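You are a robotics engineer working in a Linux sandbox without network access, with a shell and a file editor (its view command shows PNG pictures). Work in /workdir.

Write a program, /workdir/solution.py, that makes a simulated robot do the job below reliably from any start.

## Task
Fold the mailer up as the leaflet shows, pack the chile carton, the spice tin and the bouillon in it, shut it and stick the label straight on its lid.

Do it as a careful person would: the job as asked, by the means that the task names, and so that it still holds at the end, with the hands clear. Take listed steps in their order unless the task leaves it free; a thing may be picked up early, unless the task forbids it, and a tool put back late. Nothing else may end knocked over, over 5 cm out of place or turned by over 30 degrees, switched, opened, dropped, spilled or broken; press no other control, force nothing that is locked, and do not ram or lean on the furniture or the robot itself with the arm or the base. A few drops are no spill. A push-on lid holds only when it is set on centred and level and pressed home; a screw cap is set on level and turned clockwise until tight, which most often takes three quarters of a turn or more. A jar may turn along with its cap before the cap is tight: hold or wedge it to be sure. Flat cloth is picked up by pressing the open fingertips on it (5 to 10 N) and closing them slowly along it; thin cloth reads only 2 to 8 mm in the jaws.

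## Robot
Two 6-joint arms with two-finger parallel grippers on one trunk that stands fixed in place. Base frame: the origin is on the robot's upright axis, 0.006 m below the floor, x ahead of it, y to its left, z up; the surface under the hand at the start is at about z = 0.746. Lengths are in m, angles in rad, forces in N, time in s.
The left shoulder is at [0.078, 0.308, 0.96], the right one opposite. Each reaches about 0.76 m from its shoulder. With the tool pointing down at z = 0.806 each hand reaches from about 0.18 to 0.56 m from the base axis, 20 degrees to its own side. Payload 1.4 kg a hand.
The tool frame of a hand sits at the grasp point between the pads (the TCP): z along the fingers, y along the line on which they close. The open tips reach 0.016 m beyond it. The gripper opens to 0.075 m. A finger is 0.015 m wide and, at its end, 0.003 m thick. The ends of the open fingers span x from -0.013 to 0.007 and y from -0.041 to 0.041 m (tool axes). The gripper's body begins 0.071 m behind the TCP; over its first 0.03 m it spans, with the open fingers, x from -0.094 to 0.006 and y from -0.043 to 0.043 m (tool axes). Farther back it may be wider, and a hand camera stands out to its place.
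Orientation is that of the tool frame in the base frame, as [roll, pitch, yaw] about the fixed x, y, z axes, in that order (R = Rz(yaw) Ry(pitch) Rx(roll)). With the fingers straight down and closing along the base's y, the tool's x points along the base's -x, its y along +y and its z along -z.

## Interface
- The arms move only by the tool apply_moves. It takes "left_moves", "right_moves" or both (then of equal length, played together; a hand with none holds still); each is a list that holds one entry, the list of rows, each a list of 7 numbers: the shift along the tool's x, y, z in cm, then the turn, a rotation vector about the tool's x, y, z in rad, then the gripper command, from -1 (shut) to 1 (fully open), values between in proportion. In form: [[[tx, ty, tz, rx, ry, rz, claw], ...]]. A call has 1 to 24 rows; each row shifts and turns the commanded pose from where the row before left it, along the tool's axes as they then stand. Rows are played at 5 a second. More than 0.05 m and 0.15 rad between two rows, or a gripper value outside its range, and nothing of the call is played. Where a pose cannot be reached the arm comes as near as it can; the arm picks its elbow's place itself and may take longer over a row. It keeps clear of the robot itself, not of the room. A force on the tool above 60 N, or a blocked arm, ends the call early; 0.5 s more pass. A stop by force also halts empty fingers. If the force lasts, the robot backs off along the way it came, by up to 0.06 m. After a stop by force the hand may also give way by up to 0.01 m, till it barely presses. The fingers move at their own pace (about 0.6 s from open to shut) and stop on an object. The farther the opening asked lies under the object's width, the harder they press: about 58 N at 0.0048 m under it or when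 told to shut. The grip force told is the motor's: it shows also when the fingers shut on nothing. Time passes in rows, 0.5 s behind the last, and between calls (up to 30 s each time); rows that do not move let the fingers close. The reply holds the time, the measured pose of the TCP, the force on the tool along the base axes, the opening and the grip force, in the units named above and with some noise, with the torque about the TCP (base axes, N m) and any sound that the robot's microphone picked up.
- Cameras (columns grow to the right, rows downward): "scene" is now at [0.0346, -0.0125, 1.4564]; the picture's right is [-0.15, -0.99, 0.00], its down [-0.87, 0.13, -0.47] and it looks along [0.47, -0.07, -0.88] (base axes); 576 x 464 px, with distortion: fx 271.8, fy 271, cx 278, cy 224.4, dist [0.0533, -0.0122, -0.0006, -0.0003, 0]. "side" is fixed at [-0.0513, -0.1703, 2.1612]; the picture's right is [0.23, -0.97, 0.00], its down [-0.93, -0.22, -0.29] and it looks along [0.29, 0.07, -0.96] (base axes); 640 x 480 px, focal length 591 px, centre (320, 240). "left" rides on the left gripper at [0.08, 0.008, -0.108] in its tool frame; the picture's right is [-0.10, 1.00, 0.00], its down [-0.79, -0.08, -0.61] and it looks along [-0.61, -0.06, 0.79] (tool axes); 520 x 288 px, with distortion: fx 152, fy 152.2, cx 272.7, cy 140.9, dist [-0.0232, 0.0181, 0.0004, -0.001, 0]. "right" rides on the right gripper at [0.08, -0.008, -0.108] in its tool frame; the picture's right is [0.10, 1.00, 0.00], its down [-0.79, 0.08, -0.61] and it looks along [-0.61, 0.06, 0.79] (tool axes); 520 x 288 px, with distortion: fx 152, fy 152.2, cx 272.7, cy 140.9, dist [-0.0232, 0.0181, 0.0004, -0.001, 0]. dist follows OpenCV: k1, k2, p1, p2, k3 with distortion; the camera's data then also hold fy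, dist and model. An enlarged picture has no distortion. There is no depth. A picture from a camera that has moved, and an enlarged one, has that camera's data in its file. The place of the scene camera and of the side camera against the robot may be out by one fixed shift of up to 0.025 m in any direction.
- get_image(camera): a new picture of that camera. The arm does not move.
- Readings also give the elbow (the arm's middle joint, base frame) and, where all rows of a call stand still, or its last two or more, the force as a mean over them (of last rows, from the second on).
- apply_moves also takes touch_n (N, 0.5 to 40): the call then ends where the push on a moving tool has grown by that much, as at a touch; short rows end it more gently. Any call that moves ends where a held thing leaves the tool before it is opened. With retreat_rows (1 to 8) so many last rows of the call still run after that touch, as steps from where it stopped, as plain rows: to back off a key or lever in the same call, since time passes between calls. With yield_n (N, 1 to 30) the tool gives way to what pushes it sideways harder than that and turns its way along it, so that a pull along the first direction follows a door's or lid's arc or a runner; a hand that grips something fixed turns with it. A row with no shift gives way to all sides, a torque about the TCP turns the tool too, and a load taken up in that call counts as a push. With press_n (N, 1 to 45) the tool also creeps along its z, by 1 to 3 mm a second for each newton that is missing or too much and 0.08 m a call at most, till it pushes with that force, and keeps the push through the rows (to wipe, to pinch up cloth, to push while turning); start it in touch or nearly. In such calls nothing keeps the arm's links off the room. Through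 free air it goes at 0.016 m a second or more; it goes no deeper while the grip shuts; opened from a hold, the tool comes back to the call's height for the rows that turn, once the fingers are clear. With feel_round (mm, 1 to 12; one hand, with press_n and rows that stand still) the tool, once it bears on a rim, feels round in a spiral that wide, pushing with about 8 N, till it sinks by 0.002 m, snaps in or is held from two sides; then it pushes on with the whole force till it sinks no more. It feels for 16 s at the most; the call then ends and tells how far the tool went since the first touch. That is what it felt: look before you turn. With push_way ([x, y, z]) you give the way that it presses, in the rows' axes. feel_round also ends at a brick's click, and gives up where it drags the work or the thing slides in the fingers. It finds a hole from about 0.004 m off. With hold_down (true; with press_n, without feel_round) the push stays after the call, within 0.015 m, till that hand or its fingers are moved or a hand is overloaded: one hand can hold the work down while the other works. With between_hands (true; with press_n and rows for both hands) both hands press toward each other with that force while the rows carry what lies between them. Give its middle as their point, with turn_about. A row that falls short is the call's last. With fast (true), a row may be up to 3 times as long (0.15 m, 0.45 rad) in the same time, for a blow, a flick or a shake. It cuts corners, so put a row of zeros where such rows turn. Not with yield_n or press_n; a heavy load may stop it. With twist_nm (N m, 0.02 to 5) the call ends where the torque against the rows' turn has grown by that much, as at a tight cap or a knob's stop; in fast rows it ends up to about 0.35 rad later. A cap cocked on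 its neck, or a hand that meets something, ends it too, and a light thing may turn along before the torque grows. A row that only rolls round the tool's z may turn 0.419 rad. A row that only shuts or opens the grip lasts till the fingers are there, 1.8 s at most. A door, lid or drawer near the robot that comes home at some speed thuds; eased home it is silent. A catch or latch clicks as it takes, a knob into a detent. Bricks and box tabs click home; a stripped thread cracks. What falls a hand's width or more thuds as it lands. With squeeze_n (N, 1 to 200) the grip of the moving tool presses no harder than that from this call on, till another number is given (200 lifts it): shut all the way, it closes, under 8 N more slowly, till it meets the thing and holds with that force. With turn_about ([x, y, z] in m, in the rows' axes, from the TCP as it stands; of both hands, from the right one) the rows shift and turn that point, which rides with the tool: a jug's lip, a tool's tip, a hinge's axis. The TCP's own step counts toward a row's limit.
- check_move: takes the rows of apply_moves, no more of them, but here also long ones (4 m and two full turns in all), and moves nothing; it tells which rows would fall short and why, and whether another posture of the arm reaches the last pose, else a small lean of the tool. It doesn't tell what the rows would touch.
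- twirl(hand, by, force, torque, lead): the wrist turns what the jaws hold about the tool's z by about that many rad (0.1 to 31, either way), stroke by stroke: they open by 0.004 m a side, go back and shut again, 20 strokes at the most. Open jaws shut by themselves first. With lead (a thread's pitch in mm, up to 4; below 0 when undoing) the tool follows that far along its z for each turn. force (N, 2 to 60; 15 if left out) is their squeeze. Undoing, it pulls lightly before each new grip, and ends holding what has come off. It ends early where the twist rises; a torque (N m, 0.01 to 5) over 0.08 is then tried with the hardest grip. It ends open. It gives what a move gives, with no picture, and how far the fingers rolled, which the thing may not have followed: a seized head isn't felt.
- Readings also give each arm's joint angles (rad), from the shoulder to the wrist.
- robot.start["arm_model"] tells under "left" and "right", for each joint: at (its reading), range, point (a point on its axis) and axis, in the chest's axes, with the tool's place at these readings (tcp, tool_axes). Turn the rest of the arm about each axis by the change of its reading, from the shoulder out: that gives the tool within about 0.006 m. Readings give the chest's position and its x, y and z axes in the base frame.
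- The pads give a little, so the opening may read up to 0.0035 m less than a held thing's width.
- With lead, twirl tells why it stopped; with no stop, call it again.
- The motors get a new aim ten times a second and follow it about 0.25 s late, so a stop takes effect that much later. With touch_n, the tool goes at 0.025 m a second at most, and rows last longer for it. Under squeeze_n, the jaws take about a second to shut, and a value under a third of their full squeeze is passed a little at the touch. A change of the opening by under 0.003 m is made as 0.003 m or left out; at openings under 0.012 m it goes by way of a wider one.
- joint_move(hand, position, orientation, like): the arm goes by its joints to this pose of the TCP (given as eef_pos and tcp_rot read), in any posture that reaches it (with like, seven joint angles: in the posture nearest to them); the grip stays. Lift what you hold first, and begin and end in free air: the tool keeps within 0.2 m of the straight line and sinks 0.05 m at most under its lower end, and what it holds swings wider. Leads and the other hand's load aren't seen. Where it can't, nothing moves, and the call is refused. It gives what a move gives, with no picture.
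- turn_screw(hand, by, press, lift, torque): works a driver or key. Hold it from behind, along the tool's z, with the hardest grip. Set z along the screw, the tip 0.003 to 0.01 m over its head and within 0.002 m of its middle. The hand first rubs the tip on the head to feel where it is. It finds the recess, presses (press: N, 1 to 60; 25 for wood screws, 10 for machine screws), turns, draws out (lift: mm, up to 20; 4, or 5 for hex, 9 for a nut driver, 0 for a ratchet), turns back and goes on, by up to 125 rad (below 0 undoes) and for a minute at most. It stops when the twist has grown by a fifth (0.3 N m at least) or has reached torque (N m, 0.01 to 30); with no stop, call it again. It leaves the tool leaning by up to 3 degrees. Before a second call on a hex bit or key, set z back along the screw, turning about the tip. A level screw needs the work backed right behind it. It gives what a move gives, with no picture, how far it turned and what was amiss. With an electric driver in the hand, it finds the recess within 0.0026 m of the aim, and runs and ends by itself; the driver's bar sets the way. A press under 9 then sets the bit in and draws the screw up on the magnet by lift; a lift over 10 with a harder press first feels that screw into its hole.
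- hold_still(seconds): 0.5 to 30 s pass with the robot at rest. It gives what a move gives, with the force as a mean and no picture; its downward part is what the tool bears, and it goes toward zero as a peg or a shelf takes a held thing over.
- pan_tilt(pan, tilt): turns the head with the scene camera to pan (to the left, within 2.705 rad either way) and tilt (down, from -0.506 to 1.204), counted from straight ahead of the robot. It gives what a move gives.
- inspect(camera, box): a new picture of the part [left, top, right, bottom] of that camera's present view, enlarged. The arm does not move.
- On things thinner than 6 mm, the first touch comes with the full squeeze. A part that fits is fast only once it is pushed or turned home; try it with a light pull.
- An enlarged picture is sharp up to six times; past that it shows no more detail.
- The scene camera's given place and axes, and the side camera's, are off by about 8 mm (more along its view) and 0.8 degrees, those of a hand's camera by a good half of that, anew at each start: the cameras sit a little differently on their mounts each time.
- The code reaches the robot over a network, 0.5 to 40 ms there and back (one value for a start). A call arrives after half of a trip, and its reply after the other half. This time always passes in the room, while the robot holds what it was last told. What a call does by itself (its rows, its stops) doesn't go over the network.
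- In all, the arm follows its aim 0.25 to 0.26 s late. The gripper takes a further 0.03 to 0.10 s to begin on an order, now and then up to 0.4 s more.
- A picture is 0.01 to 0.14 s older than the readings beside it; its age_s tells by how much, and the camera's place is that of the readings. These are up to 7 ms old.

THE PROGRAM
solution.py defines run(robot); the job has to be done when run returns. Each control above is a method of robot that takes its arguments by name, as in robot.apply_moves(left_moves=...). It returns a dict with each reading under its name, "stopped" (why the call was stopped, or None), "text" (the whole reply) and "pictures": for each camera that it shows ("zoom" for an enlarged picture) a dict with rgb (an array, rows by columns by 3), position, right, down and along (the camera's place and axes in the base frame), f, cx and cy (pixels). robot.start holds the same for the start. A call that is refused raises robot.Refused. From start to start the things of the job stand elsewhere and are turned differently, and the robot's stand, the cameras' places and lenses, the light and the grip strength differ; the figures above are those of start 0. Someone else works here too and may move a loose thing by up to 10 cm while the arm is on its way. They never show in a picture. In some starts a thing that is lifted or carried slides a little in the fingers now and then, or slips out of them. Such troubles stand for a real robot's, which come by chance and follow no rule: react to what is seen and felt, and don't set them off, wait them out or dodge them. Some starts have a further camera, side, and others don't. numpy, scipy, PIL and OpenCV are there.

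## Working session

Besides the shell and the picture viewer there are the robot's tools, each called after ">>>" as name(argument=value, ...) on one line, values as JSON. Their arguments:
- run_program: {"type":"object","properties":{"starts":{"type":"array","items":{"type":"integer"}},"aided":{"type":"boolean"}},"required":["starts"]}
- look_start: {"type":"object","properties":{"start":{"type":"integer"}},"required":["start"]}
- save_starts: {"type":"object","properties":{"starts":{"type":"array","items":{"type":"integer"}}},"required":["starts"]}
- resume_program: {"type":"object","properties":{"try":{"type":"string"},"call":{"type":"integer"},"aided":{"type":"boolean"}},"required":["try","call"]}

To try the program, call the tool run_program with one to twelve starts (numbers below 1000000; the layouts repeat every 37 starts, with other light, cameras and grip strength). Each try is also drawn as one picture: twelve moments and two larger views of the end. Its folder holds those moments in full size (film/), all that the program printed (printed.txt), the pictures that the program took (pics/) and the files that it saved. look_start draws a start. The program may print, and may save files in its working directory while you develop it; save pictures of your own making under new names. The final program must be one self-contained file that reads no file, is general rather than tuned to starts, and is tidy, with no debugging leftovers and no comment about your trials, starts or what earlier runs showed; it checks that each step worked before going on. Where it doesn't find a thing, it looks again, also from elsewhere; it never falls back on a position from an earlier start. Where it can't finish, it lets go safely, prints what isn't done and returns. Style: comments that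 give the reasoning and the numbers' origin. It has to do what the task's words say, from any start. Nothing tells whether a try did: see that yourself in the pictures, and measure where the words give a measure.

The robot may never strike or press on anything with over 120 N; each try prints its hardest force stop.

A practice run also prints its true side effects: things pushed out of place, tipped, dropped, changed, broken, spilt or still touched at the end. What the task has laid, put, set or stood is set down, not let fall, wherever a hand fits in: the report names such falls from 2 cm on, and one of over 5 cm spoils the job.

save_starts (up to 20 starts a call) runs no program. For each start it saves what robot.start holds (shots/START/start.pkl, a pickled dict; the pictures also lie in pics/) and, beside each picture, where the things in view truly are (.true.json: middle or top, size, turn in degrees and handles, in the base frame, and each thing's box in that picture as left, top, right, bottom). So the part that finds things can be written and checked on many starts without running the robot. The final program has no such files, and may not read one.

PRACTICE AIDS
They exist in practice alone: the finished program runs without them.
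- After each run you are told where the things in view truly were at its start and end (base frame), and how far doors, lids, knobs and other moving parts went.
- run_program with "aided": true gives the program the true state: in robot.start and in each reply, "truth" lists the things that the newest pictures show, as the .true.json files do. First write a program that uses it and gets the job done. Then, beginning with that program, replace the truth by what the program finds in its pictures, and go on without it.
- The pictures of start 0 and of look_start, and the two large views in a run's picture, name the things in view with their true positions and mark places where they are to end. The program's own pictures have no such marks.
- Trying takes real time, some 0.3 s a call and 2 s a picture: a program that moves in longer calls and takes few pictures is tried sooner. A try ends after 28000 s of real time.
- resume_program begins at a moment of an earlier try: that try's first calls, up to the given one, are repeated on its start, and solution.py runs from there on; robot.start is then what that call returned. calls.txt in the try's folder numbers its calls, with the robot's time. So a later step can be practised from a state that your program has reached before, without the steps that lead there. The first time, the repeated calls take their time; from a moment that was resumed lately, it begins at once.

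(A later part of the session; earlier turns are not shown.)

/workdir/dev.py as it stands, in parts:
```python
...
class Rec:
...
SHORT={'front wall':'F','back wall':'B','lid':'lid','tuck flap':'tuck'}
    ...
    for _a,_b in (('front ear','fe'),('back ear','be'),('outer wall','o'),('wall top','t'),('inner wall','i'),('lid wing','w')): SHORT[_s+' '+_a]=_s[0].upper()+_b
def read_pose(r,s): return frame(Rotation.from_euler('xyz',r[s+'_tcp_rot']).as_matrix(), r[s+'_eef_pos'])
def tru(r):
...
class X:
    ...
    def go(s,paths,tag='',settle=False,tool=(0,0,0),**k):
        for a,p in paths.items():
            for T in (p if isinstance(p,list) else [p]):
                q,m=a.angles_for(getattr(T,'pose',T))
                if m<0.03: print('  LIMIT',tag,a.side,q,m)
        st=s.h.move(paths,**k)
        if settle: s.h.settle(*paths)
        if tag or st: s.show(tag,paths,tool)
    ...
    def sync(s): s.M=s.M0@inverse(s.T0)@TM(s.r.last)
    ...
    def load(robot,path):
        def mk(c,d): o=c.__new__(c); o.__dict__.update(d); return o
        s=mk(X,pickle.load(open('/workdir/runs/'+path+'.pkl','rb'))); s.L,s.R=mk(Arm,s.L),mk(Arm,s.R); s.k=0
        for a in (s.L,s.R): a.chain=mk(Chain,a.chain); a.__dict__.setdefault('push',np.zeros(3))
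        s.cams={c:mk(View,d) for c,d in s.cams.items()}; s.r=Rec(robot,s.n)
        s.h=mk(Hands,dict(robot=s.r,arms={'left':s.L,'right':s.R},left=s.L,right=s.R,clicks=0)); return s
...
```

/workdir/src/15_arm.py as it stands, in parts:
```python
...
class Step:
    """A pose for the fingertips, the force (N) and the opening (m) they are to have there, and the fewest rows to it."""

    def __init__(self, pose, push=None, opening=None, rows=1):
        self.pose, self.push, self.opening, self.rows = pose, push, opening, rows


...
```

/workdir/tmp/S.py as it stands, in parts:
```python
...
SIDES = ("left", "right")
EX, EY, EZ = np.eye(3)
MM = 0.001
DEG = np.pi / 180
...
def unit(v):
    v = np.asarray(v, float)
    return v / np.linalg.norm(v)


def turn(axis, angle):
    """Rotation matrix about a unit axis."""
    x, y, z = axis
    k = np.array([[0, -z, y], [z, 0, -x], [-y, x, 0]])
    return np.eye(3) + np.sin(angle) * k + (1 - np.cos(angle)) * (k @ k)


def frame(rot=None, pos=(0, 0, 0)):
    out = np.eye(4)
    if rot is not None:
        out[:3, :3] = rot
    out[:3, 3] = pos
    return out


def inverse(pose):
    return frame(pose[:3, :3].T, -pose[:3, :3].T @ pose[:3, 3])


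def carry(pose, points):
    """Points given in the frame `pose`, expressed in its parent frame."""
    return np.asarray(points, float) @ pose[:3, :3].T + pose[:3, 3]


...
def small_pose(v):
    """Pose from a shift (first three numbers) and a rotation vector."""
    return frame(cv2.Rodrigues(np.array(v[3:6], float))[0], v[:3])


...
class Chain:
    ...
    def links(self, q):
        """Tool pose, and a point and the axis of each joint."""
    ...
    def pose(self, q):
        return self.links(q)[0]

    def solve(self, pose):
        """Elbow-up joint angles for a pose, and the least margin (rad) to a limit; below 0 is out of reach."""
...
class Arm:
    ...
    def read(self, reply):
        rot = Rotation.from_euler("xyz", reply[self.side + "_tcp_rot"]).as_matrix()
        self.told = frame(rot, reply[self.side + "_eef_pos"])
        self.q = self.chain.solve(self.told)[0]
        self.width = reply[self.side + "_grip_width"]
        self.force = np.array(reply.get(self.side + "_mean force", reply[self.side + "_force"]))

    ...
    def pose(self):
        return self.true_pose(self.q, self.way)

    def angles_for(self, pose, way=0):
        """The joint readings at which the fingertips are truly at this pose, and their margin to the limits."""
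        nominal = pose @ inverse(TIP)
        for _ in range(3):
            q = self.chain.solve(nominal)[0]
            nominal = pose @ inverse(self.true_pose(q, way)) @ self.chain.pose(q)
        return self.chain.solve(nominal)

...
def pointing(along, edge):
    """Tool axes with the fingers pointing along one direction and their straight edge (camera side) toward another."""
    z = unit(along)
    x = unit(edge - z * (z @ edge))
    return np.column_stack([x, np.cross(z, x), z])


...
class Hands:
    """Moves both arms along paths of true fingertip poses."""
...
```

```bash
cd /workdir
cat > src/30_mailer.py <<'E'
# ------------------------------------------------------- the mailer's panels

def oblong(x0, x1, y0, y1):
    return [(x0, y0), (x1, y0), (x1, y1), (x0, y1)]


def list_panels():
    """For each panel: its parent, a point on their crease, the way it lies from there, and its corners (flat, mm)."""
    panels = {
        "floor": (None, (0, 0), EX, oblong(-103.3, 103.3, -66.5, 66.5)),
        "front wall": ("floor", (0, -66.5), -EY, oblong(-100, 100, -129.4, -66.5)),
        "back wall": ("floor", (0, 66.5), EY, oblong(-100, 100, 66.5, 129.5)),
        "lid": ("back wall", (0, 129.5), EY, oblong(-92, 92, 129.5, 259)),
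        "tuck flap": ("lid", (0, 259), EY, [(-87, 259), (87, 259), (87, 299), (80.7, 310.7), (69, 316.9),
                                            (-69, 316.9), (-80.7, 310.7), (-87, 299)])}
    ear = np.array([(100, 70.5), (162.5, 70.5), (162.5, 111.8), (138, 124.8), (100, 127.4)])
    wing = [(92, 133.7), (104, 136), (115.7, 143.2), (131, 161.3), (146, 187), (146, 234.4), (92, 253)]
    for side, sign in (("left ", -1), ("right ", 1)):
        for name, parent, crease, corners in (
                ("front ear", "front wall", 100, ear * (1, -1)), ("back ear", "back wall", 100, ear),
                ("outer wall", "floor", 103.3, oblong(103.3, 166.3, -68, 68)),
                ("wall top", side + "outer wall", 166.3, oblong(166.3, 173.2, -63.7, 63.7)),
                ("inner wall", side + "wall top", 173.2, [(173.2, -63.4), (234.7, -60.5), (234.7, 60.5), (173.2, 63.4)]),
                ("lid wing", "lid", 92, wing)):
            panels[side + name] = (parent, (sign * crease, 0), sign * EX, np.multiply(corners, (sign, 1)))
    return {name: (parent, np.append(crease, 0) * MM, np.cross(way, EZ), np.pad(corners, ((0, 0), (0, 1))) * MM)
            for name, (parent, crease, way, corners) in panels.items()}


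PANELS = list_panels()


class Mailer:
    """Where the mailer is and how far each crease is folded (degrees)."""

    def __init__(self, pose, angles=None):
        self.pose = pose
        self.angles = dict.fromkeys(PANELS, 0.0) | (angles or {})

    def frames(self):
        """For each panel, the pose that takes its flat coordinates to the base frame."""
        frames = {None: self.pose}
        for name, (parent, crease, axis, _) in PANELS.items():
            rot = turn(axis, self.angles[name] * DEG)
            frames[name] = frames[parent] @ frame(rot, crease - rot @ crease)
        return frames

    def hand(self, at, rot, part=(0, 0, 0)):
        """The hand's pose with a part of it (mm from the middle of the tips) at a point (mm, the mailer's axes)."""
        return self.pose @ frame(rot, np.multiply(at, MM)) @ frame(pos=np.multiply(part, -MM))

    def way(self, vector):
        return self.pose[:3, :3] @ np.asarray(vector, float)


E
cat > devgeo.py <<'E'
# ---- dev: fine geometry check
def hand_cloud(w):
    pts=[]
    for l in (8,16,26,36,46,54,64,76):
        x0=np.interp(l,[0,54,64],[-6,-58,-94]); th=np.interp(l,[0,16,66],[2.3,5.5,25])
        for x in np.linspace(x0,6,int((6-x0)/10)+2):
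            for s in (-1,1): pts+=[(x,s*w/2,-l),(x,s*(w/2+th),-l)]
    for l in (87,102,117):
        pts+=[(x,y,-l) for x in np.linspace(-95,5,9) for y in np.linspace(-44,44,8)]
    for l in range(125,215,12): pts+=[(-45+32*np.cos(a),32*np.sin(a),-l) for a in np.arange(0,6.28,.4)]
    pts+=[(x,y,-l) for x in (68,85,102) for y in (-28,-14,0,14,28) for l in (116,135,155)]+[(x,y,-130) for x in (15,30,45,60) for y in (-15,0,15)]
    return np.array(pts)*MM
def panel_dist(m,P):
    F=m.frames(); out={}
    for n,(_,_,_,C) in PANELS.items():
        q=carry(inverse(F[n]),P); C=C[:,:2]; d=np.roll(C,-1,0)-C; N=d[:,::-1]*(1,-1)/np.linalg.norm(d,axis=1)[:,None]; N*=np.sign(np.sum((C-C.mean(0))*N,1))[:,None]
        e=np.maximum((q[:,:2]@N.T-np.sum(C*N,1)).max(1),0); out[n]=np.hypot(e,np.maximum(np.abs(q[:,2])-.0015,0))
    return out
def arm_balls(a,q):
    T,P,_=a.chain.links(q); w=carry(T,a.chain.wrist)
    s=np.array([(0,0,0,12),(-25,0,-40,33),(-75,19,-75,27),(-75,-19,-75,27),(-10,16,-80,31),(-10,-16,-80,31),(-44,0,-130,32),(-45,0,-175,30),(86,0,-125,24),(36,0,-120,20)])*MM
    return np.vstack([carry(T,s[:,:3]),P[3],(3*P[3]+P[2])/4,(P[3]+P[2])/2,P[4]+.85*(P[4]-w)]),np.concatenate([s[:,3],[.049,.03,.03,.03]])
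class Fake:
    """offline robot: goes exactly where it is told"""
    class Refused(Exception): pass
    def __init__(s,start):
        s.start=pickle.load(open(f'/workdir/shots/{start}/start.pkl','rb')); s.T={k:read_pose(s.start,k) for k in SIDES}; s.w={k:.075 for k in SIDES}; s.t=0
    def reply(s):
        r={'stopped':None,'text':'','time':s.t}
        for k in SIDES: r|={k+'_eef_pos':s.T[k][:3,3],k+'_tcp_rot':Rotation.from_matrix(s.T[k][:3,:3]).as_euler('xyz'),k+'_grip_width':s.w[k],k+'_force':np.zeros(3),k+'_torque':np.zeros(3)}
        return r
    def apply_moves(s,**k):
        for side in SIDES:
            for row in k.get(side+'_moves',[[]])[0]: s.T[side]=s.T[side]@small_pose([*np.array(row[:3])/100,*row[3:6]]); s.w[side]=(row[6]+1)*.0375
        s.t+=.5+.2*max(len(k.get(side+'_moves',[[]])[0]) for side in SIDES); return s.reply()
    def hold_still(s,seconds): s.t+=seconds; return s.reply()
def clear_report(job,m=None,arms=None):
    m=m or job.mailer; out=[]; B={a:arm_balls(a,a.chain.solve(a.command)[0]) for a in job.hands.arms.values()}
    (a,r),(b,_)=B.values(); D=np.linalg.norm(a[:,None]-b,axis=-1)-r[:,None]-r
    if D.min()<.02: out.append(f'ARMS {D.min()*1e3:.0f}{tuple(map(int,np.unravel_index(D.argmin(),D.shape)))}')
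    for arm in arms or B:
        c,r=B[arm]; pl=np.hypot(np.maximum(c[:,0]-.16,0),np.maximum(np.abs(c[:,2]-.91)-.01,0))-r
        if pl.min()<.015: out.append(f'{arm.side[0]}PLATE {pl.min()*1e3:.0f}')
        q,mg=arm.angles_for(arm.goal)
        if mg<.08: out.append(f'{arm.side[0]}LIM {mg:.2f}{np.round(q,1)}')
        H=hand_cloud((arm.claw+1)*37.5); P=carry(arm.goal,H); far=H[:,2]<-.03
        z=P[far,2].min()-m.pose[2,3]
        if z<.012: out.append(f'{arm.side[0]}TABLE {z*1e3:.0f}')
        for n,d in panel_dist(m,P[far]).items():
            if d.min()<.009: out.append(f'{arm.side[0]}:{SHORT.get(n,n)} {d.min()*1e3:.0f}@{np.round(H[far][d.argmin()]*1e3).astype(int).tolist()}')
    return out
E
sed -i 's/dev.py "\$@"/dev.py devgeo.py "$@"/' mk; python3 - <<'E'
import json,glob
t=json.load(open(glob.glob('/workdir/shots/31/pics/*scene*.true.json')[0]))
for x in (t if isinstance(t,list) else t['things']): print({k:v for k,v in x.items() if k not in('box',)})
E
```

```text
{'name': 'mailer', 'centre': [0.431, -0.006, 0.738], 'size': [0.206, 0.133, 0.003], 'yaw': -78.0, 'tilt': 0, 'foot_top_z': [0.736, 0.739]}
{'name': 'chile carton', 'centre': [0.421, 0.431, 0.745], 'size': [0.095, 0.052, 0.018], 'yaw': -58.0, 'tilt': 0, 'foot_top_z': [0.736, 0.754]}
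{'name': 'mailer inside', 'top': [0.435, -0.005, 0.739], 'size': [0.162, 0.106], 'yaw': -78.0}
{'name': 'spice tin', 'centre': [0.374, 0.313, 0.745], 'size': [0.075, 0.048, 0.017], 'yaw': -20.0, 'tilt': 0, 'foot_top_z': [0.736, 0.753]}
{'name': 'bouillon', 'centre': [0.228, -0.37, 0.744], 'size': [0.07, 0.046, 0.016], 'yaw': -90.0, 'tilt': 0, 'foot_top_z': [0.736, 0.752]}
{'name': 'label', 'centre': [0.389, -0.405, 0.811], 'size': [0.07, 0.1, 0.0], 'yaw': -94.0, 'tilt': 0, 'foot_top_z': [0.811, 0.812]}
{'name': 'mailer right front ear', 'centre': [0.362, -0.152, 0.738], 'handles': [[0.371, -0.176, 0.738]], 'moves': 'turns', 'axis': [-0.98, -0.2, 0.0], 'pivot': [0.354, -0.123, 0.738], 'now': -0.0, 'shut_open': [90.0, 0.0]}
{'name': 'mailer right outer wall', 'centre': [0.458, -0.138, 0.738], 'moves': 'turns', 'axis': [-0.98, -0.2, 0.0], 'pivot': [0.452, -0.107, 0.738], 'now': 0.0, 'shut_open': [90.0, 0.0]}
{'name': 'mailer right wall top', 'centre': [0.465, -0.172, 0.738], 'moves': 'turns', 'axis': [-0.98, -0.2, 0.0], 'pivot': [0.464, -0.169, 0.738], 'now': 0.0, 'shut_open': [90.0, 0.0]}
{'name': 'mailer right inner wall', 'centre': [0.472, -0.206, 0.738], 'handles': [[0.477, -0.229, 0.738]], 'moves': 'turns', 'axis': [-0.98, -0.2, 0.0], 'pivot': [0.466, -0.175, 0.738], 'now': 0.0, 'shut_open': [90.0, 0.0]}
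{'name': 'mailer front wall', 'centre': [0.335, -0.025, 0.738], 'moves': 'turns', 'axis': [-0.2, 0.98, 0.0], 'pivot': [0.366, -0.019, 0.738], 'now': 0.0, 'shut_open': [90.0, 0.0]}
{'name': 'mailer left front ear', 'centre': [0.31, 0.102, 0.738], 'handles': [[0.309, 0.127, 0.738]], 'moves': 'turns', 'axis': [0.98, 0.2, 0.0], 'pivot': [0.314, 0.072, 0.738], 'now': -0.0, 'shut_open': [90.0, 0.0]}
{'name': 'mailer left wall top', 'centre': [0.397, 0.161, 0.738], 'moves': 'turns', 'axis': [0.98, 0.2, 0.0], 'pivot': [0.398, 0.157, 0.738], 'now': 0.0, 'shut_open': [90.0, 0.0]}
{'name': 'mailer left inner wall', 'centre': [0.39, 0.194, 0.738], 'handles': [[0.386, 0.217, 0.738]], 'moves': 'turns', 'axis': [0.98, 0.2, 0.0], 'pivot': [0.397, 0.164, 0.738], 'now': 0.0, 'shut_open': [90.0, 0.0]}
{'name': 'mailer left outer wall', 'centre': [0.404, 0.126, 0.738], 'moves': 'turns', 'axis': [0.98, 0.2, 0.0], 'pivot': [0.411, 0.095, 0.738], 'now': 0.0, 'shut_open': [90.0, 0.0]}
{'name': 'mailer right back ear', 'centre': [0.552, -0.114, 0.738], 'handles': [[0.553, -0.139, 0.738]], 'moves': 'turns', 'axis': [-0.98, -0.2, 0.0], 'pivot': [0.548, -0.084, 0.738], 'now': 0.0, 'shut_open': [90.0, 0.0]}
```

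```bash
cd /workdir && cat > tmp/hdr.py <<'E'
import glob,os
os.chdir('/workdir')
exec(''.join(open(f).read() for f in sorted(glob.glob('src/[0-9]*.py'))+['dev.py','devgeo.py']))
E
cat > tmp/t.py <<'E'
exec(open('/workdir/tmp/hdr.py').read())
import itertools
r=Rec(Fake(31)); h=Hands(r); R=h.right
res=[]
ms=[Mailer(frame(turn(EZ,-np.pi/2),(.42,0,.74)),{'back wall':b,'lid':l,'left lid wing':10}) for b,l in ((100,17),(120,18),(133,22))]
for at,az,sl,roll in itertools.product([(70,-35,1.5),(80,-45,1.5),(60,-50,1.5)],range(-80,41,10),(32,38,45),range(0,360,30)):
    al=-np.array([np.cos(az*DEG)*np.cos(sl*DEG),np.sin(az*DEG)*np.cos(sl*DEG),np.sin(sl*DEG)])
    rot=turn(al,roll*DEG)@pointing(al,EZ); T=ms[0].hand(at,rot); q,mg=R.angles_for(T)
    if mg<.1: continue
    H=hand_cloud(0); P=carry(T,H[H[:,2]<-.03]); c=min(min(d.min() for d in panel_dist(m,P).values()) for m in ms); c=min(c,P[:,2].min()-.74)
    b,rr=arm_balls(R,q); pl=(np.hypot(np.maximum(b[:,0]-.16,0),np.maximum(np.abs(b[:,2]-.91)-.01,0))-rr).min()
    res.append((round(min(c,pl)*1e3),at,az,sl,roll,round(mg,2)))
for x in sorted(res)[::-1][:10]: print(x)
E
python3 tmp/t.py
```

```text
(1, (80, -45, 1.5), -10, 45, 120, np.float64(0.21))
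(1, (70, -35, 1.5), -10, 38, 120, np.float64(0.24))
(1, (60, -50, 1.5), -10, 45, 120, np.float64(0.28))
(0, (80, -45, 1.5), 40, 45, 270, np.float64(0.38))
(0, (80, -45, 1.5), 40, 45, 240, np.float64(0.42))
(0, (80, -45, 1.5), 40, 45, 210, np.float64(0.48))
(0, (80, -45, 1.5), 40, 38, 270, np.float64(0.23))
(0, (80, -45, 1.5), 40, 38, 240, np.float64(0.28))
(0, (80, -45, 1.5), 30, 45, 270, np.float64(0.61))
(0, (80, -45, 1.5), 30, 45, 240, np.float64(0.65))
```

```bash
cd /workdir && python3 - <<'E'
import re
s=open('src/15_arm.py').read()
s=s.replace('''    def __init__(self, pose, push=None, opening=None, rows=1):
        self.pose, self.push, self.opening, self.rows = pose, push, opening, rows''','''    def __init__(self, pose, push=None, opening=None, rows=1, folds=None):
        self.pose, self.push, self.opening, self.rows, self.folds = pose, push, opening, rows, folds''')
open('src/15_arm.py','w').write(s)
E
cat > src/50_fold.py <<'E'
# ------------------------------------------------------------------- folding

NO_PUSH = np.zeros(3)
FORK = 34       # opening (mm) of a hand that works a flap with one finger


def leaning(arm, out, back=0, camera=-EY):
    """Tool axes (in the mailer's) of a hand that leans to its own side and back toward the robot, in degrees."""
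    return turn(EY, arm.sign * out * DEG) @ turn(EX, back * DEG) @ pointing(-EZ, camera)


def polar(radius, degrees):
    return radius * np.cos(degrees * DEG), radius * np.sin(degrees * DEG)


class Edge:
    """A place on a free edge of the flat blank. `inward` is square to the edge, `camera` runs along it."""

    def __init__(self, mailer, at, inward, camera):
        self.mailer, self.at, self.inward, self.camera = mailer, np.append(at, 0), unit(inward), unit(camera)
        self.pad = -np.sign(np.cross(-EZ, self.camera) @ self.inward) * FORK / 2      # the outer finger's tool y

    def axes(self, ramp, lean, yaw=0):
        return (turn(np.cross(self.inward, self.camera), yaw * DEG) @ turn(np.cross(-EZ, self.inward), ramp * DEG)
                @ turn(np.cross(EZ, self.camera), lean * DEG) @ pointing(-EZ, self.camera))

    def hand(self, corner, inset, rise, rot):
        """The hand's pose with a corner (-6 or 6 mm) of the outer finger's tip so far in from the edge and so high."""
        at = self.at + corner * self.camera + inset * self.inward + rise * EZ
        return self.mailer.hand(at, rot, (corner, self.pad, 0))

    def push(self, inward, up):
        return self.mailer.way(inward * self.inward + up * EZ)

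    def steps(self, force, lean=0):
        """The tip is blunt and cannot wedge under the card. So one corner of it lifts the edge by friction while
        the finger leans over, which leaves the other corner below the card, and that one is then swung under."""
        first = self.axes(8, lean, 6)
        return [Step(self.hand(-6, -6, 40, first), opening=FORK * MM),
                Step(self.hand(-6, -4, 8, first), rows=3),
                Step(self.hand(-6, -3, -1, first), rows=3),
                Step(self.hand(-6, 0, -1, first), self.push(force, -2), rows=3),
                Step(self.hand(-6, 0.5, 0, first), self.push(force, 1), rows=3),
                Step(self.hand(-6, 1, 8, self.axes(10, lean + 22, 6)), self.push(force, 1.5), rows=4),
                Step(self.hand(6, 3, 4, self.axes(22, lean + 22, -6)), self.push(force, 1.5), rows=3)]


def hold(job, arm, at, rot, force=28):
    """Press the blank on the table with the shut fingers."""
    job.reach(arm, Step(job.mailer.hand((*at, 30), rot), opening=0))
    job.move(arm, [Step(job.mailer.hand((*at, 8), rot), rows=3), Step(job.mailer.hand((*at, 2), rot), rows=3),
                   Step(job.mailer.hand((*at, 2), rot), -force * EZ, rows=4)], "hold")


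def let_go(job, arm):
    job.move(arm, [Step(arm.goal, NO_PUSH, rows=3), Step(arm.goal @ frame(pos=-0.1 * EZ), rows=5)])
    job.park(arm)


def raise_back_wall(job):
    """The back wall has no free edge: it is raised by the left wing, which lies between the open fingers."""
    left, right, mailer = job.hands.left, job.hands.right, job.mailer

    def under_wing(back, load=1.0, out=0):
        folds = {"back wall": back, "lid": 22 * load * min(1, back / 31), "left lid wing": 8 * load}
        lid = inverse(mailer.pose) @ Mailer(mailer.pose, folds).frames()["lid"]
        depth = np.interp(back, (0, 50), (13, 1))       # at first the wing's edge rides on the sloping pad
        at = carry(lid, np.array([-120 - out, np.interp(back, (10, 50), (195, 215)), -depth]) * MM) / MM
        rot = pointing((0.88, 0.2, np.interp(back, (0, 60), (-0.52, -0.35))), -lid[:3, 1])
        push = mailer.way(2.3 * load * min(1, back / 31) * lid[:3, 2])
        return Step(mailer.hand(at + out * 0.4 * EZ, rot, (0, edge.pad, 0)), push, folds=folds)

    hold(job, right, (20, -10), leaning(right, 35, 20))
    job.look()
    edge = Edge(mailer, (-139, 175), (0.864, 0.504, 0), (0.504, -0.864, 0))
    walk = edge.steps(4.5, lean=5)
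    job.reach(left, walk[0])
    job.move(left, walk[1:], "walk")
    job.move(left, [under_wing(back) for back in (10, 20, 35, 50, 65)], "up")
    job.move(left, [under_wing(50, 0.5), under_wing(33, 0)], "down")
    let_go(job, right)
    hold(job, right, (138, 0), leaning(right, 35, 15), 35)
    job.look()
    job.move(left, [under_wing(50, 0.5)] + [under_wing(back) for back in (65, 80, 95, 110, 125, 135)], "over")
    job.wait(4)
    job.move(left, [under_wing(back, load) for back, load in ((120, 0.7), (105, 0.4), (90, 0.2), (74, 0))]
             + [under_wing(74, 0, 60)], "off")
    let_go(job, right)
    job.park(left)


def raise_front_wall(job):
    left, right, mailer = job.hands.left, job.hands.right, job.mailer

    def under_wall(angle, force):
        radius = np.interp(angle, (10, 60), (59, 52))
        run, rise = polar(radius, angle)
        slope = np.interp(angle, (0, 60, 130), (25, 25, -40))
        pose = edge.hand(6, 63 - run, rise, edge.axes(np.interp(angle, (60, 100), (22, 10)), 22, -3))
        return Step(pose, edge.push(*polar(force, slope)), rows=2, folds={"front wall": angle})

    hold(job, left, (-10, 25), leaning(left, 38, 15), 35)
    job.look()
    edge = Edge(mailer, (30, -129.4), EY, EX)
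    walk = edge.steps(6)
    job.reach(right, walk[0])
    job.move(right, walk[1:], "walk")
    job.move(right, [under_wall(angle, 5.5) for angle in (10, 25, 40, 55, 70)], "up")
    job.move(right, [under_wall(angle, 5.5) for angle in (85, 100, 115, 135)], "over")
    job.wait(4)
    job.move(right, [under_wall(110, 3), under_wall(85, 0), under_wall(60, 0)], "off")
    let_go(job, right)
    let_go(job, left)


def fold_ear(job, arm, end):
    """Push an ear round with the shut fingers; `end` is -1 at the front wall and 1 at the back wall."""
    mailer, wall = job.mailer, "front" if end < 0 else "back"
    name = f"{arm.side} {wall} ear"

    def behind(angle, force=0.0, rise=0):
        ear = inverse(mailer.pose) @ Mailer(mailer.pose, mailer.angles | {name: angle}).frames()[name]
        at = carry(ear, np.array([arm.sign * 150, end * 100, -4]) * MM) / MM
        return Step(mailer.hand(at + rise * EZ, leaning(arm, 30, 15)), mailer.way(force * ear[:3, 2]), 0,
                    folds={name: max(angle, 0)})

    job.reach(arm, behind(-25))
    job.move(arm, [behind(angle, 1.5) for angle in (0, 25, 50, 75, 100, 120, 140)], "ear")
    job.wait(3)
    job.move(arm, [behind(110), behind(70), behind(70, rise=70)], "off")


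E
cat > devjob.py <<'E'
# ---- dev: job on truth
class Job:
    @staticmethod
    def of(x):
        j=Job(); j.x=x; j.hands=x.h; j.dry=False; j.mailer=Mailer(x.M,getattr(x,'angles',None)); j.look(); return j
    @staticmethod
    def fake(pos=(.42,0),yaw=-90,angles=None):
        j=Job(); j.hands=Hands(Rec(Fake(31))); j.dry=True; j.mailer=Mailer(frame(turn(EZ,yaw*DEG),(*pos,.74)),angles)
        for a in j.hands.arms.values(): j.park(a)
        return j
    def look(s):
        if s.dry: return
        s.x.sync(); s.mailer.pose=s.x.M
        for t in s.x.r.last['truth']:
            if 'now' in t: s.mailer.angles[t['name'][7:]]=t['now']
        s.x.angles=s.mailer.angles
    def wait(s,t): s.hands.robot.hold_still(seconds=t)
    def park(s,*arms): s.hands.move({a:frame(pointing(-EZ,-EX),[0.30,-a.sign*.36,s.mailer.pose[2,3]+.2]) for a in arms},by_joints=True,pace=.035,rest=0)
    def reach(s,arm,step,off=.09):
        s.hands.move({arm:Step(step.pose@frame(pos=-off*EZ),opening=step.opening)},by_joints=True,pace=.035,rest=0); s.move(arm,[step],'reach' if s.dry else '',rest=0)
    def move(s,arm,steps,tag='',**k):
        if s.dry:
            for i,st in enumerate(steps):
                s.hands.move({arm:st},**k); o=clear_report(s,Mailer(s.mailer.pose,s.mailer.angles|(st.folds or {})))
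                if o: print(' ',tag,i,*o)
            return
        s.x.go({arm:steps},tag,**k)
E
sed -i 's/devgeo.py "\$@"/devgeo.py devjob.py "$@"/' mk; sed -i "s/'devgeo.py'/'devgeo.py','devjob.py'/" tmp/hdr.py
cat > tmp/t.py <<'E'
exec(open('/workdir/tmp/hdr.py').read())
for pos,yaw in (((.431,-.006),-78),((.41,0),-90)):
    print(pos,yaw); j=Job.fake(pos,yaw)
    print('back'); raise_back_wall(j); j.mailer.angles['back wall']=77
    print('front'); raise_front_wall(j); j.mailer.angles['front wall']=77
    hold(j,j.hands.left,(-20,0),leaning(j.hands.left,35,20))
    for e in (-1,1): print('ear',e); fold_ear(j,j.hands.right,e)
E
python3 tmp/t.py
```

```text
(0.431, -0.006) -78
  !! 1 apply_moves 
  !! 2 apply_moves 
back
  !! 3 apply_moves 
  !! 4 apply_moves 
  !! 5 apply_moves 
  !! 6 apply_moves 
  !! 7 apply_moves 
  !! 8 apply_moves 
  !! 9 apply_moves 
  reach 0 lLIM 0.03[0.2 1.3 0.5 1.2 1.5 0.8]
  !! 10 apply_moves 
  !! 11 apply_moves 
  !! 12 apply_moves 
  walk 2 lLIM 0.03[0.2 1.4 0.5 1.1 1.5 0.8]
  !! 13 apply_moves 
  walk 3 lLIM 0.01[0.2 1.4 0.5 1.1 1.5 0.8]
  !! 14 apply_moves 
  !! 15 apply_moves 
  !! 16 apply_moves 
  up 0 l:Lw 5@[6, 17, -36]
  !! 17 apply_moves 
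  up 1 l:Lw 3@[-31, 17, -36]
  !! 18 apply_moves 
  up 2 l:Lw 4@[-22, 17, -36]
  !! 19 apply_moves 
  up 3 l:Lw 5@[-13, 17, -36]
  !! 20 apply_moves 
  up 4 l:Lw 6@[-13, 17, -36]
  !! 21 apply_moves 
  down 0 l:Lw 7@[-13, 17, -36]
  !! 22 apply_moves 
  !! 23 apply_moves 
  !! 24 apply_moves 
  !! 25 apply_moves 
  !! 26 apply_moves 
  !! 27 apply_moves 
  !! 28 apply_moves 
  !! 29 apply_moves 
  !! 30 apply_moves 
  !! 31 apply_moves 
  over 0 l:Lw 7@[-13, 17, -36]
  !! 32 apply_moves 
  over 1 l:Lw 6@[-13, 17, -36]
  !! 33 apply_moves 
  over 2 l:Lw 6@[-3, 17, -36]
  !! 34 apply_moves 
  over 3 l:Lw 9@[-3, 17, -36]
  !! 35 apply_moves 
  !! 36 apply_moves 
  over 5 lPLATE -14 r:Rbe 8@[-41, 13, -36] r:Rw 5@[5, 44, -87]
  !! 37 apply_moves 
  over 6 lPLATE -40 lLIM -0.05[ 0.4  0.7  3.  -1.6  0.9 -1.6] r:Rbe 8@[-41, 0, -36]
  !! 38 hold_still 
  !! 39 apply_moves 
  off 0 r:Rw 6@[-8, 44, -87]
  !! 40 apply_moves 
  off 1 l:Lw 5@[-3, 17, -36]
  !! 41 apply_moves 
  off 2 l:Lw 6@[-3, 17, -36]
  !! 42 apply_moves 
  off 3 l:Lw 8@[-13, 30, -36]
  !! 43 apply_moves 
  !! 44 apply_moves 
  !! 45 apply_moves 
  !! 46 apply_moves 
  !! 47 apply_moves 
front
  !! 48 apply_moves 
  !! 49 apply_moves 
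  reach 0 l:lid 0@[-94, -25, -76] l:Lw 0@[-95, 31, -102]
  !! 50 apply_moves 
  hold 0 l:B 0@[-76, 24, -64] l:lid 0@[-76, 0, -64] l:Lbe 6@[-82, 44, -87] l:Lw 0@[-82, 31, -87]
  !! 51 apply_moves 
  hold 1 l:B 0@[-76, 25, -76] l:lid 0@[-76, 0, -64] l:Lbe 1@[-82, 44, -87] l:Lw 0@[-95, 31, -117]
  !! 52 apply_moves 
  hold 2 l:B 0@[-76, 25, -76] l:lid 0@[-76, 0, -64] l:Lbe 1@[-82, 44, -87] l:Lw 0@[-95, 31, -117]
  !! 53 apply_moves 
  !! 54 apply_moves 
  reach 0 l:B 0@[-76, 25, -76] l:lid 0@[-76, 0, -64] l:Lbe 1@[-82, 44, -87] l:Lw 0@[-95, 31, -117]
  !! 55 apply_moves 
  walk 0 l:B 0@[-76, 25, -76] l:lid 0@[-76, 0, -64] l:Lbe 1@[-82, 44, -87] l:Lw 0@[-95, 31, -117]
  !! 56 apply_moves 
  walk 1 l:B 0@[-76, 25, -76] l:lid 0@[-76, 0, -64] l:Lbe 1@[-82, 44, -87] l:Lw 0@[-95, 31, -117]
  !! 57 apply_moves 
  walk 2 l:B 0@[-76, 25, -76] l:lid 0@[-76, 0, -64] l:Lbe 1@[-82, 44, -87] l:Lw 0@[-95, 31, -117]
  !! 58 apply_moves 
  walk 3 l:B 0@[-76, 25, -76] l:lid 0@[-76, 0, -64] l:Lbe 1@[-82, 44, -87] l:Lw 0@[-95, 31, -117]
  !! 59 apply_moves 
  walk 4 l:B 0@[-76, 25, -76] l:lid 0@[-76, 0, -64] l:Lbe 1@[-82, 44, -87] l:Lw 0@[-95, 31, -117]
  !! 60 apply_moves 
  walk 5 l:B 0@[-76, 25, -76] l:lid 0@[-76, 0, -64] l:Lbe 1@[-82, 44, -87] l:Lw 0@[-95, 31, -117]
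  !! 61 apply_moves 
  up 0 l:B 0@[-76, 25, -76] l:lid 0@[-76, 0, -64] l:Lbe 1@[-82, 44, -87] l:Lw 0@[-95, 31, -117]
  !! 62 apply_moves 
  up 1 l:B 0@[-76, 25, -76] l:lid 0@[-76, 0, -64] l:Lbe 1@[-82, 44, -87] l:Lw 0@[-95, 31, -117]
  !! 63 apply_moves 
  up 2 l:B 0@[-76, 25, -76] l:lid 0@[-76, 0, -64] l:Lbe 1@[-82, 44, -87] l:Lw 0@[-95, 31, -117]
  !! 64 apply_moves 
  up 3 l:F 1@[102, 28, -116] l:B 0@[-76, 25, -76] l:lid 0@[-76, 0, -64] l:Lbe 1@[-82, 44, -87] l:Lw 0@[-95, 31, -117]
  !! 65 apply_moves 
  up 4 l:F 0@[85, 28, -116] l:B 0@[-76, 25, -76] l:lid 0@[-76, 0, -64] l:Lbe 1@[-82, 44, -87] l:Lw 0@[-95, 31, -117]
  !! 66 apply_moves 
  over 0 l:F 0@[68, 28, -116] l:B 0@[-76, 25, -76] l:lid 0@[-76, 0, -64] l:Lbe 1@[-82, 44, -87] l:Lw 0@[-95, 31, -117]
  !! 67 apply_moves 
  over 1 l:B 0@[-76, 25, -76] l:lid 0@[-76, 0, -64] l:Lbe 1@[-82, 44, -87] l:Lw 0@[-95, 31, -117]
  !! 68 apply_moves 
  over 2 l:B 0@[-76, 25, -76] l:lid 0@[-76, 0, -64] l:Lbe 1@[-82, 44, -87] l:Lw 0@[-95, 31, -117]
  !! 69 apply_moves 
  over 3 l:B 0@[-76, 25, -76] l:lid 0@[-76, 0, -64] l:Lbe 1@[-82, 44, -87] l:Lw 0@[-95, 31, -117]
  !! 70 hold_still 
  !! 71 apply_moves 
  off 0 l:B 0@[-76, 25, -76] l:lid 0@[-76, 0, -64] l:Lbe 1@[-82, 44, -87] l:Lw 0@[-95, 31, -117]
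  !! 72 apply_moves 
  off 1 l:F 0@[68, 28, -116] l:B 0@[-76, 25, -76] l:lid 0@[-76, 0, -64] l:Lbe 1@[-82, 44, -87] l:Lw 0@[-95, 31, -117]
  !! 73 apply_moves 
  off 2 l:F 5@[102, 28, -116] l:B 0@[-76, 25, -76] l:lid 0@[-76, 0, -64] l:Lbe 1@[-82, 44, -87] l:Lw 0@[-95, 31, -117]
  !! 74 apply_moves 
   0 l:B 0@[-76, 25, -76] l:lid 0@[-76, 0, -64] l:Lbe 1@[-82, 44, -87] l:Lw 0@[-95, 31, -117]
  !! 75 apply_moves 
   1 l:B 0@[-76, 25, -76] l:lid 0@[-76, 0, -64] l:Lbe 1@[-82, 44, -87] l:Lw 0@[-95, 31, -117]
  !! 76 apply_moves 
  !! 77 apply_moves 
   0 l:B 0@[-76, 25, -76] l:lid 0@[-76, 0, -64] l:Lbe 1@[-82, 44, -87] l:Lw 0@[-95, 31, -117]
  !! 78 apply_moves 
  !! 79 apply_moves 
  !! 80 apply_moves 
  !! 81 apply_moves 
  !! 82 apply_moves 
  !! 83 apply_moves 
  !! 84 apply_moves 
ear -1
  !! 85 apply_moves 
  !! 86 apply_moves 
  !! 87 apply_moves 
  !! 88 apply_moves 
  !! 89 apply_moves 
  !! 90 apply_moves 
  !! 91 apply_moves 
  !! 92 apply_moves 
  !! 93 apply_moves 
  !! 94 hold_still 
  !! 95 apply_moves 
  !! 96 apply_moves 
  !! 97 apply_moves 
ear 1
  !! 98 apply_moves 
  !! 99 apply_moves 
  reach 0 r:Rw 4@[-20, 44, -87]
  !! 100 apply_moves 
  !! 101 apply_moves 
  !! 102 apply_moves 
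  ear 2 r:Rw 6@[-82, 44, -87]
  !! 103 apply_moves 
  ear 3 r:Rw 0@[-94, 25, -76]
  !! 104 apply_moves 
  ear 4 r:Rw 0@[-94, 0, -76]
  !! 105 apply_moves 
  ear 5 r:lid 4@[-95, 44, -87] r:Rw 0@[-85, 24, -64]
  !! 106 apply_moves 
  ear 6 r:lid 0@[-76, 24, -64] r:Rw 0@[-67, -24, -64]
  !! 107 hold_still 
  !! 108 apply_moves 
  off 0 r:Rw 0@[-85, 0, -64]
  !! 109 apply_moves 
  off 1 r:Rw 0@[-85, 24, -64]
  !! 110 apply_moves 
(0.41, 0) -90
  !! 1 apply_moves 
  !! 2 apply_moves 
back
  !! 3 apply_moves 
  !! 4 apply_moves 
  !! 5 apply_moves 
  !! 6 apply_moves 
  !! 7 apply_moves 
  !! 8 apply_moves 
  !! 9 apply_moves 
  reach 0 lLIM -0.72[0.2 1.4 0.2 1.3 1.5 0.7]
  !! 10 apply_moves 
  walk 0 lLIM -0.65[0.2 1.5 0.2 1.3 1.5 0.7]
  !! 11 apply_moves 
  walk 1 lLIM -0.65[0.2 1.5 0.2 1.2 1.5 0.7]
  !! 12 apply_moves 
  walk 2 lLIM -0.71[0.3 1.5 0.2 1.2 1.5 0.7]
  !! 13 apply_moves 
  walk 3 lLIM -0.73[0.3 1.5 0.2 1.2 1.5 0.7]
  !! 14 apply_moves 
  !! 15 apply_moves 
  !! 16 apply_moves 
  up 0 l:Lw 5@[6, 17, -36]
  !! 17 apply_moves 
  up 1 l:Lw 3@[-31, 17, -36]
  !! 18 apply_moves 
  up 2 l:Lw 4@[-22, 17, -36]
  !! 19 apply_moves 
  up 3 l:Lw 5@[-13, 17, -36]
  !! 20 apply_moves 
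  up 4 l:Lw 6@[-13, 17, -36]
  !! 21 apply_moves 
  down 0 l:Lw 7@[-13, 17, -36]
  !! 22 apply_moves 
  !! 23 apply_moves 
  !! 24 apply_moves 
  !! 25 apply_moves 
  !! 26 apply_moves 
  !! 27 apply_moves 
  !! 28 apply_moves 
  !! 29 apply_moves 
  !! 30 apply_moves 
  !! 31 apply_moves 
  over 0 l:Lw 7@[-13, 17, -36]
  !! 32 apply_moves 
  over 1 l:Lw 6@[-13, 17, -36]
  !! 33 apply_moves 
  over 2 l:Lw 6@[-3, 17, -36]
  !! 34 apply_moves 
  over 3 l:Lw 9@[-3, 17, -36]
  !! 35 apply_moves 
  !! 36 apply_moves 
  over 5 r:Rbe 8@[-41, 13, -36] r:Rw 5@[5, 44, -87]
  !! 37 apply_moves 
  over 6 lPLATE 8 lLIM 0.00[ 0.1  0.5  2.8 -0.9  0.5 -2.1] r:Rbe 8@[-41, 0, -36]
  !! 38 hold_still 
  !! 39 apply_moves 
  off 0 r:Rw 6@[-8, 44, -87]
  !! 40 apply_moves 
  off 1 l:Lw 5@[-3, 17, -36]
  !! 41 apply_moves 
  off 2 l:Lw 6@[-3, 17, -36]
  !! 42 apply_moves 
  off 3 l:Lw 8@[-13, 30, -36]
  !! 43 apply_moves 
  !! 44 apply_moves 
  !! 45 apply_moves 
  !! 46 apply_moves 
  !! 47 apply_moves 
front
  !! 48 apply_moves 
  !! 49 apply_moves 
  reach 0 l:lid 0@[-94, -25, -76] l:Lw 0@[-95, 31, -102]
  !! 50 apply_moves 
  hold 0 l:B 0@[-76, 24, -64] l:lid 0@[-76, 0, -64] l:Lbe 6@[-82, 44, -87] l:Lw 0@[-82, 31, -87]
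  !! 51 apply_moves 
  hold 1 l:B 0@[-76, 25, -76] l:lid 0@[-76, 0, -64] l:Lbe 1@[-82, 44, -87] l:Lw 0@[-95, 31, -117]
  !! 52 apply_moves 
  hold 2 l:B 0@[-76, 25, -76] l:lid 0@[-76, 0, -64] l:Lbe 1@[-82, 44, -87] l:Lw 0@[-95, 31, -117]
  !! 53 apply_moves 
  !! 54 apply_moves 
  reach 0 l:B 0@[-76, 25, -76] l:lid 0@[-76, 0, -64] l:Lbe 1@[-82, 44, -87] l:Lw 0@[-95, 31, -117]
  !! 55 apply_moves 
  walk 0 l:B 0@[-76, 25, -76] l:lid 0@[-76, 0, -64] l:Lbe 1@[-82, 44, -87] l:Lw 0@[-95, 31, -117]
  !! 56 apply_moves 
  walk 1 l:B 0@[-76, 25, -76] l:lid 0@[-76, 0, -64] l:Lbe 1@[-82, 44, -87] l:Lw 0@[-95, 31, -117]
  !! 57 apply_moves 
  walk 2 l:B 0@[-76, 25, -76] l:lid 0@[-76, 0, -64] l:Lbe 1@[-82, 44, -87] l:Lw 0@[-95, 31, -117]
  !! 58 apply_moves 
  walk 3 l:B 0@[-76, 25, -76] l:lid 0@[-76, 0, -64] l:Lbe 1@[-82, 44, -87] l:Lw 0@[-95, 31, -117]
  !! 59 apply_moves 
  walk 4 l:B 0@[-76, 25, -76] l:lid 0@[-76, 0, -64] l:Lbe 1@[-82, 44, -87] l:Lw 0@[-95, 31, -117]
  !! 60 apply_moves 
  walk 5 l:B 0@[-76, 25, -76] l:lid 0@[-76, 0, -64] l:Lbe 1@[-82, 44, -87] l:Lw 0@[-95, 31, -117]
  !! 61 apply_moves 
  up 0 l:B 0@[-76, 25, -76] l:lid 0@[-76, 0, -64] l:Lbe 1@[-82, 44, -87] l:Lw 0@[-95, 31, -117]
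  !! 62 apply_moves 
  up 1 l:B 0@[-76, 25, -76] l:lid 0@[-76, 0, -64] l:Lbe 1@[-82, 44, -87] l:Lw 0@[-95, 31, -117]
  !! 63 apply_moves 
  up 2 l:B 0@[-76, 25, -76] l:lid 0@[-76, 0, -64] l:Lbe 1@[-82, 44, -87] l:Lw 0@[-95, 31, -117]
  !! 64 apply_moves 
  up 3 l:F 1@[102, 28, -116] l:B 0@[-76, 25, -76] l:lid 0@[-76, 0, -64] l:Lbe 1@[-82, 44, -87] l:Lw 0@[-95, 31, -117]
  !! 65 apply_moves 
  up 4 l:F 0@[85, 28, -116] l:B 0@[-76, 25, -76] l:lid 0@[-76, 0, -64] l:Lbe 1@[-82, 44, -87] l:Lw 0@[-95, 31, -117]
  !! 66 apply_moves 
  over 0 l:F 0@[68, 28, -116] l:B 0@[-76, 25, -76] l:lid 0@[-76, 0, -64] l:Lbe 1@[-82, 44, -87] l:Lw 0@[-95, 31, -117]
  !! 67 apply_moves 
  over 1 l:B 0@[-76, 25, -76] l:lid 0@[-76, 0, -64] l:Lbe 1@[-82, 44, -87] l:Lw 0@[-95, 31, -117]
  !! 68 apply_moves 
  over 2 l:B 0@[-76, 25, -76] l:lid 0@[-76, 0, -64] l:Lbe 1@[-82, 44, -87] l:Lw 0@[-95, 31, -117]
  !! 69 apply_moves 
  over 3 l:B 0@[-76, 25, -76] l:lid 0@[-76, 0, -64] l:Lbe 1@[-82, 44, -87] l:Lw 0@[-95, 31, -117]
  !! 70 hold_still 
  !! 71 apply_moves 
  off 0 l:B 0@[-76, 25, -76] l:lid 0@[-76, 0, -64] l:Lbe 1@[-82, 44, -87] l:Lw 0@[-95, 31, -117]
  !! 72 apply_moves 
  off 1 l:F 0@[68, 28, -116] l:B 0@[-76, 25, -76] l:lid 0@[-76, 0, -64] l:Lbe 1@[-82, 44, -87] l:Lw 0@[-95, 31, -117]
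  !! 73 apply_moves 
  off 2 l:F 5@[102, 28, -116] l:B 0@[-76, 25, -76] l:lid 0@[-76, 0, -64] l:Lbe 1@[-82, 44, -87] l:Lw 0@[-95, 31, -117]
  !! 74 apply_moves 
   0 l:B 0@[-76, 25, -76] l:lid 0@[-76, 0, -64] l:Lbe 1@[-82, 44, -87] l:Lw 0@[-95, 31, -117]
  !! 75 apply_moves 
   1 l:B 0@[-76, 25, -76] l:lid 0@[-76, 0, -64] l:Lbe 1@[-82, 44, -87] l:Lw 0@[-95, 31, -117]
  !! 76 apply_moves 
  !! 77 apply_moves 
   0 l:B 0@[-76, 25, -76] l:lid 0@[-76, 0, -64] l:Lbe 1@[-82, 44, -87] l:Lw 0@[-95, 31, -117]
  !! 78 apply_moves 
  !! 79 apply_moves 
  !! 80 apply_moves 
  !! 81 apply_moves 
  !! 82 apply_moves 
  !! 83 apply_moves 
  !! 84 apply_moves 
ear -1
  !! 85 apply_moves 
  !! 86 apply_moves 
  !! 87 apply_moves 
  !! 88 apply_moves 
  !! 89 apply_moves 
  !! 90 apply_moves 
  !! 91 apply_moves 
  !! 92 apply_moves 
  !! 93 apply_moves 
  !! 94 hold_still 
  !! 95 apply_moves 
  !! 96 apply_moves 
  !! 97 apply_moves 
ear 1
  !! 98 apply_moves 
  !! 99 apply_moves 
  reach 0 r:Rw 4@[-20, 44, -87]
  !! 100 apply_moves 
  !! 101 apply_moves 
  !! 102 apply_moves 
  ear 2 r:Rw 6@[-82, 44, -87]
  !! 103 apply_moves 
  ear 3 r:Rw 0@[-94, 25, -76]
  !! 104 apply_moves 
  ear 4 r:Rw 0@[-94, 0, -76]
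  !! 105 apply_moves 
  ear 5 r:lid 4@[-95, 44, -87] r:Rw 0@[-85, 24, -64]
  !! 106 apply_moves 
  ear 6 r:lid 0@[-76, 24, -64] r:Rw 0@[-67, -24, -64]
  !! 107 hold_still 
  !! 108 apply_moves 
  off 0 r:Rw 0@[-85, 0, -64]
  !! 109 apply_moves 
  off 1 r:Rw 0@[-85, 24, -64]
  !! 110 apply_moves 
```

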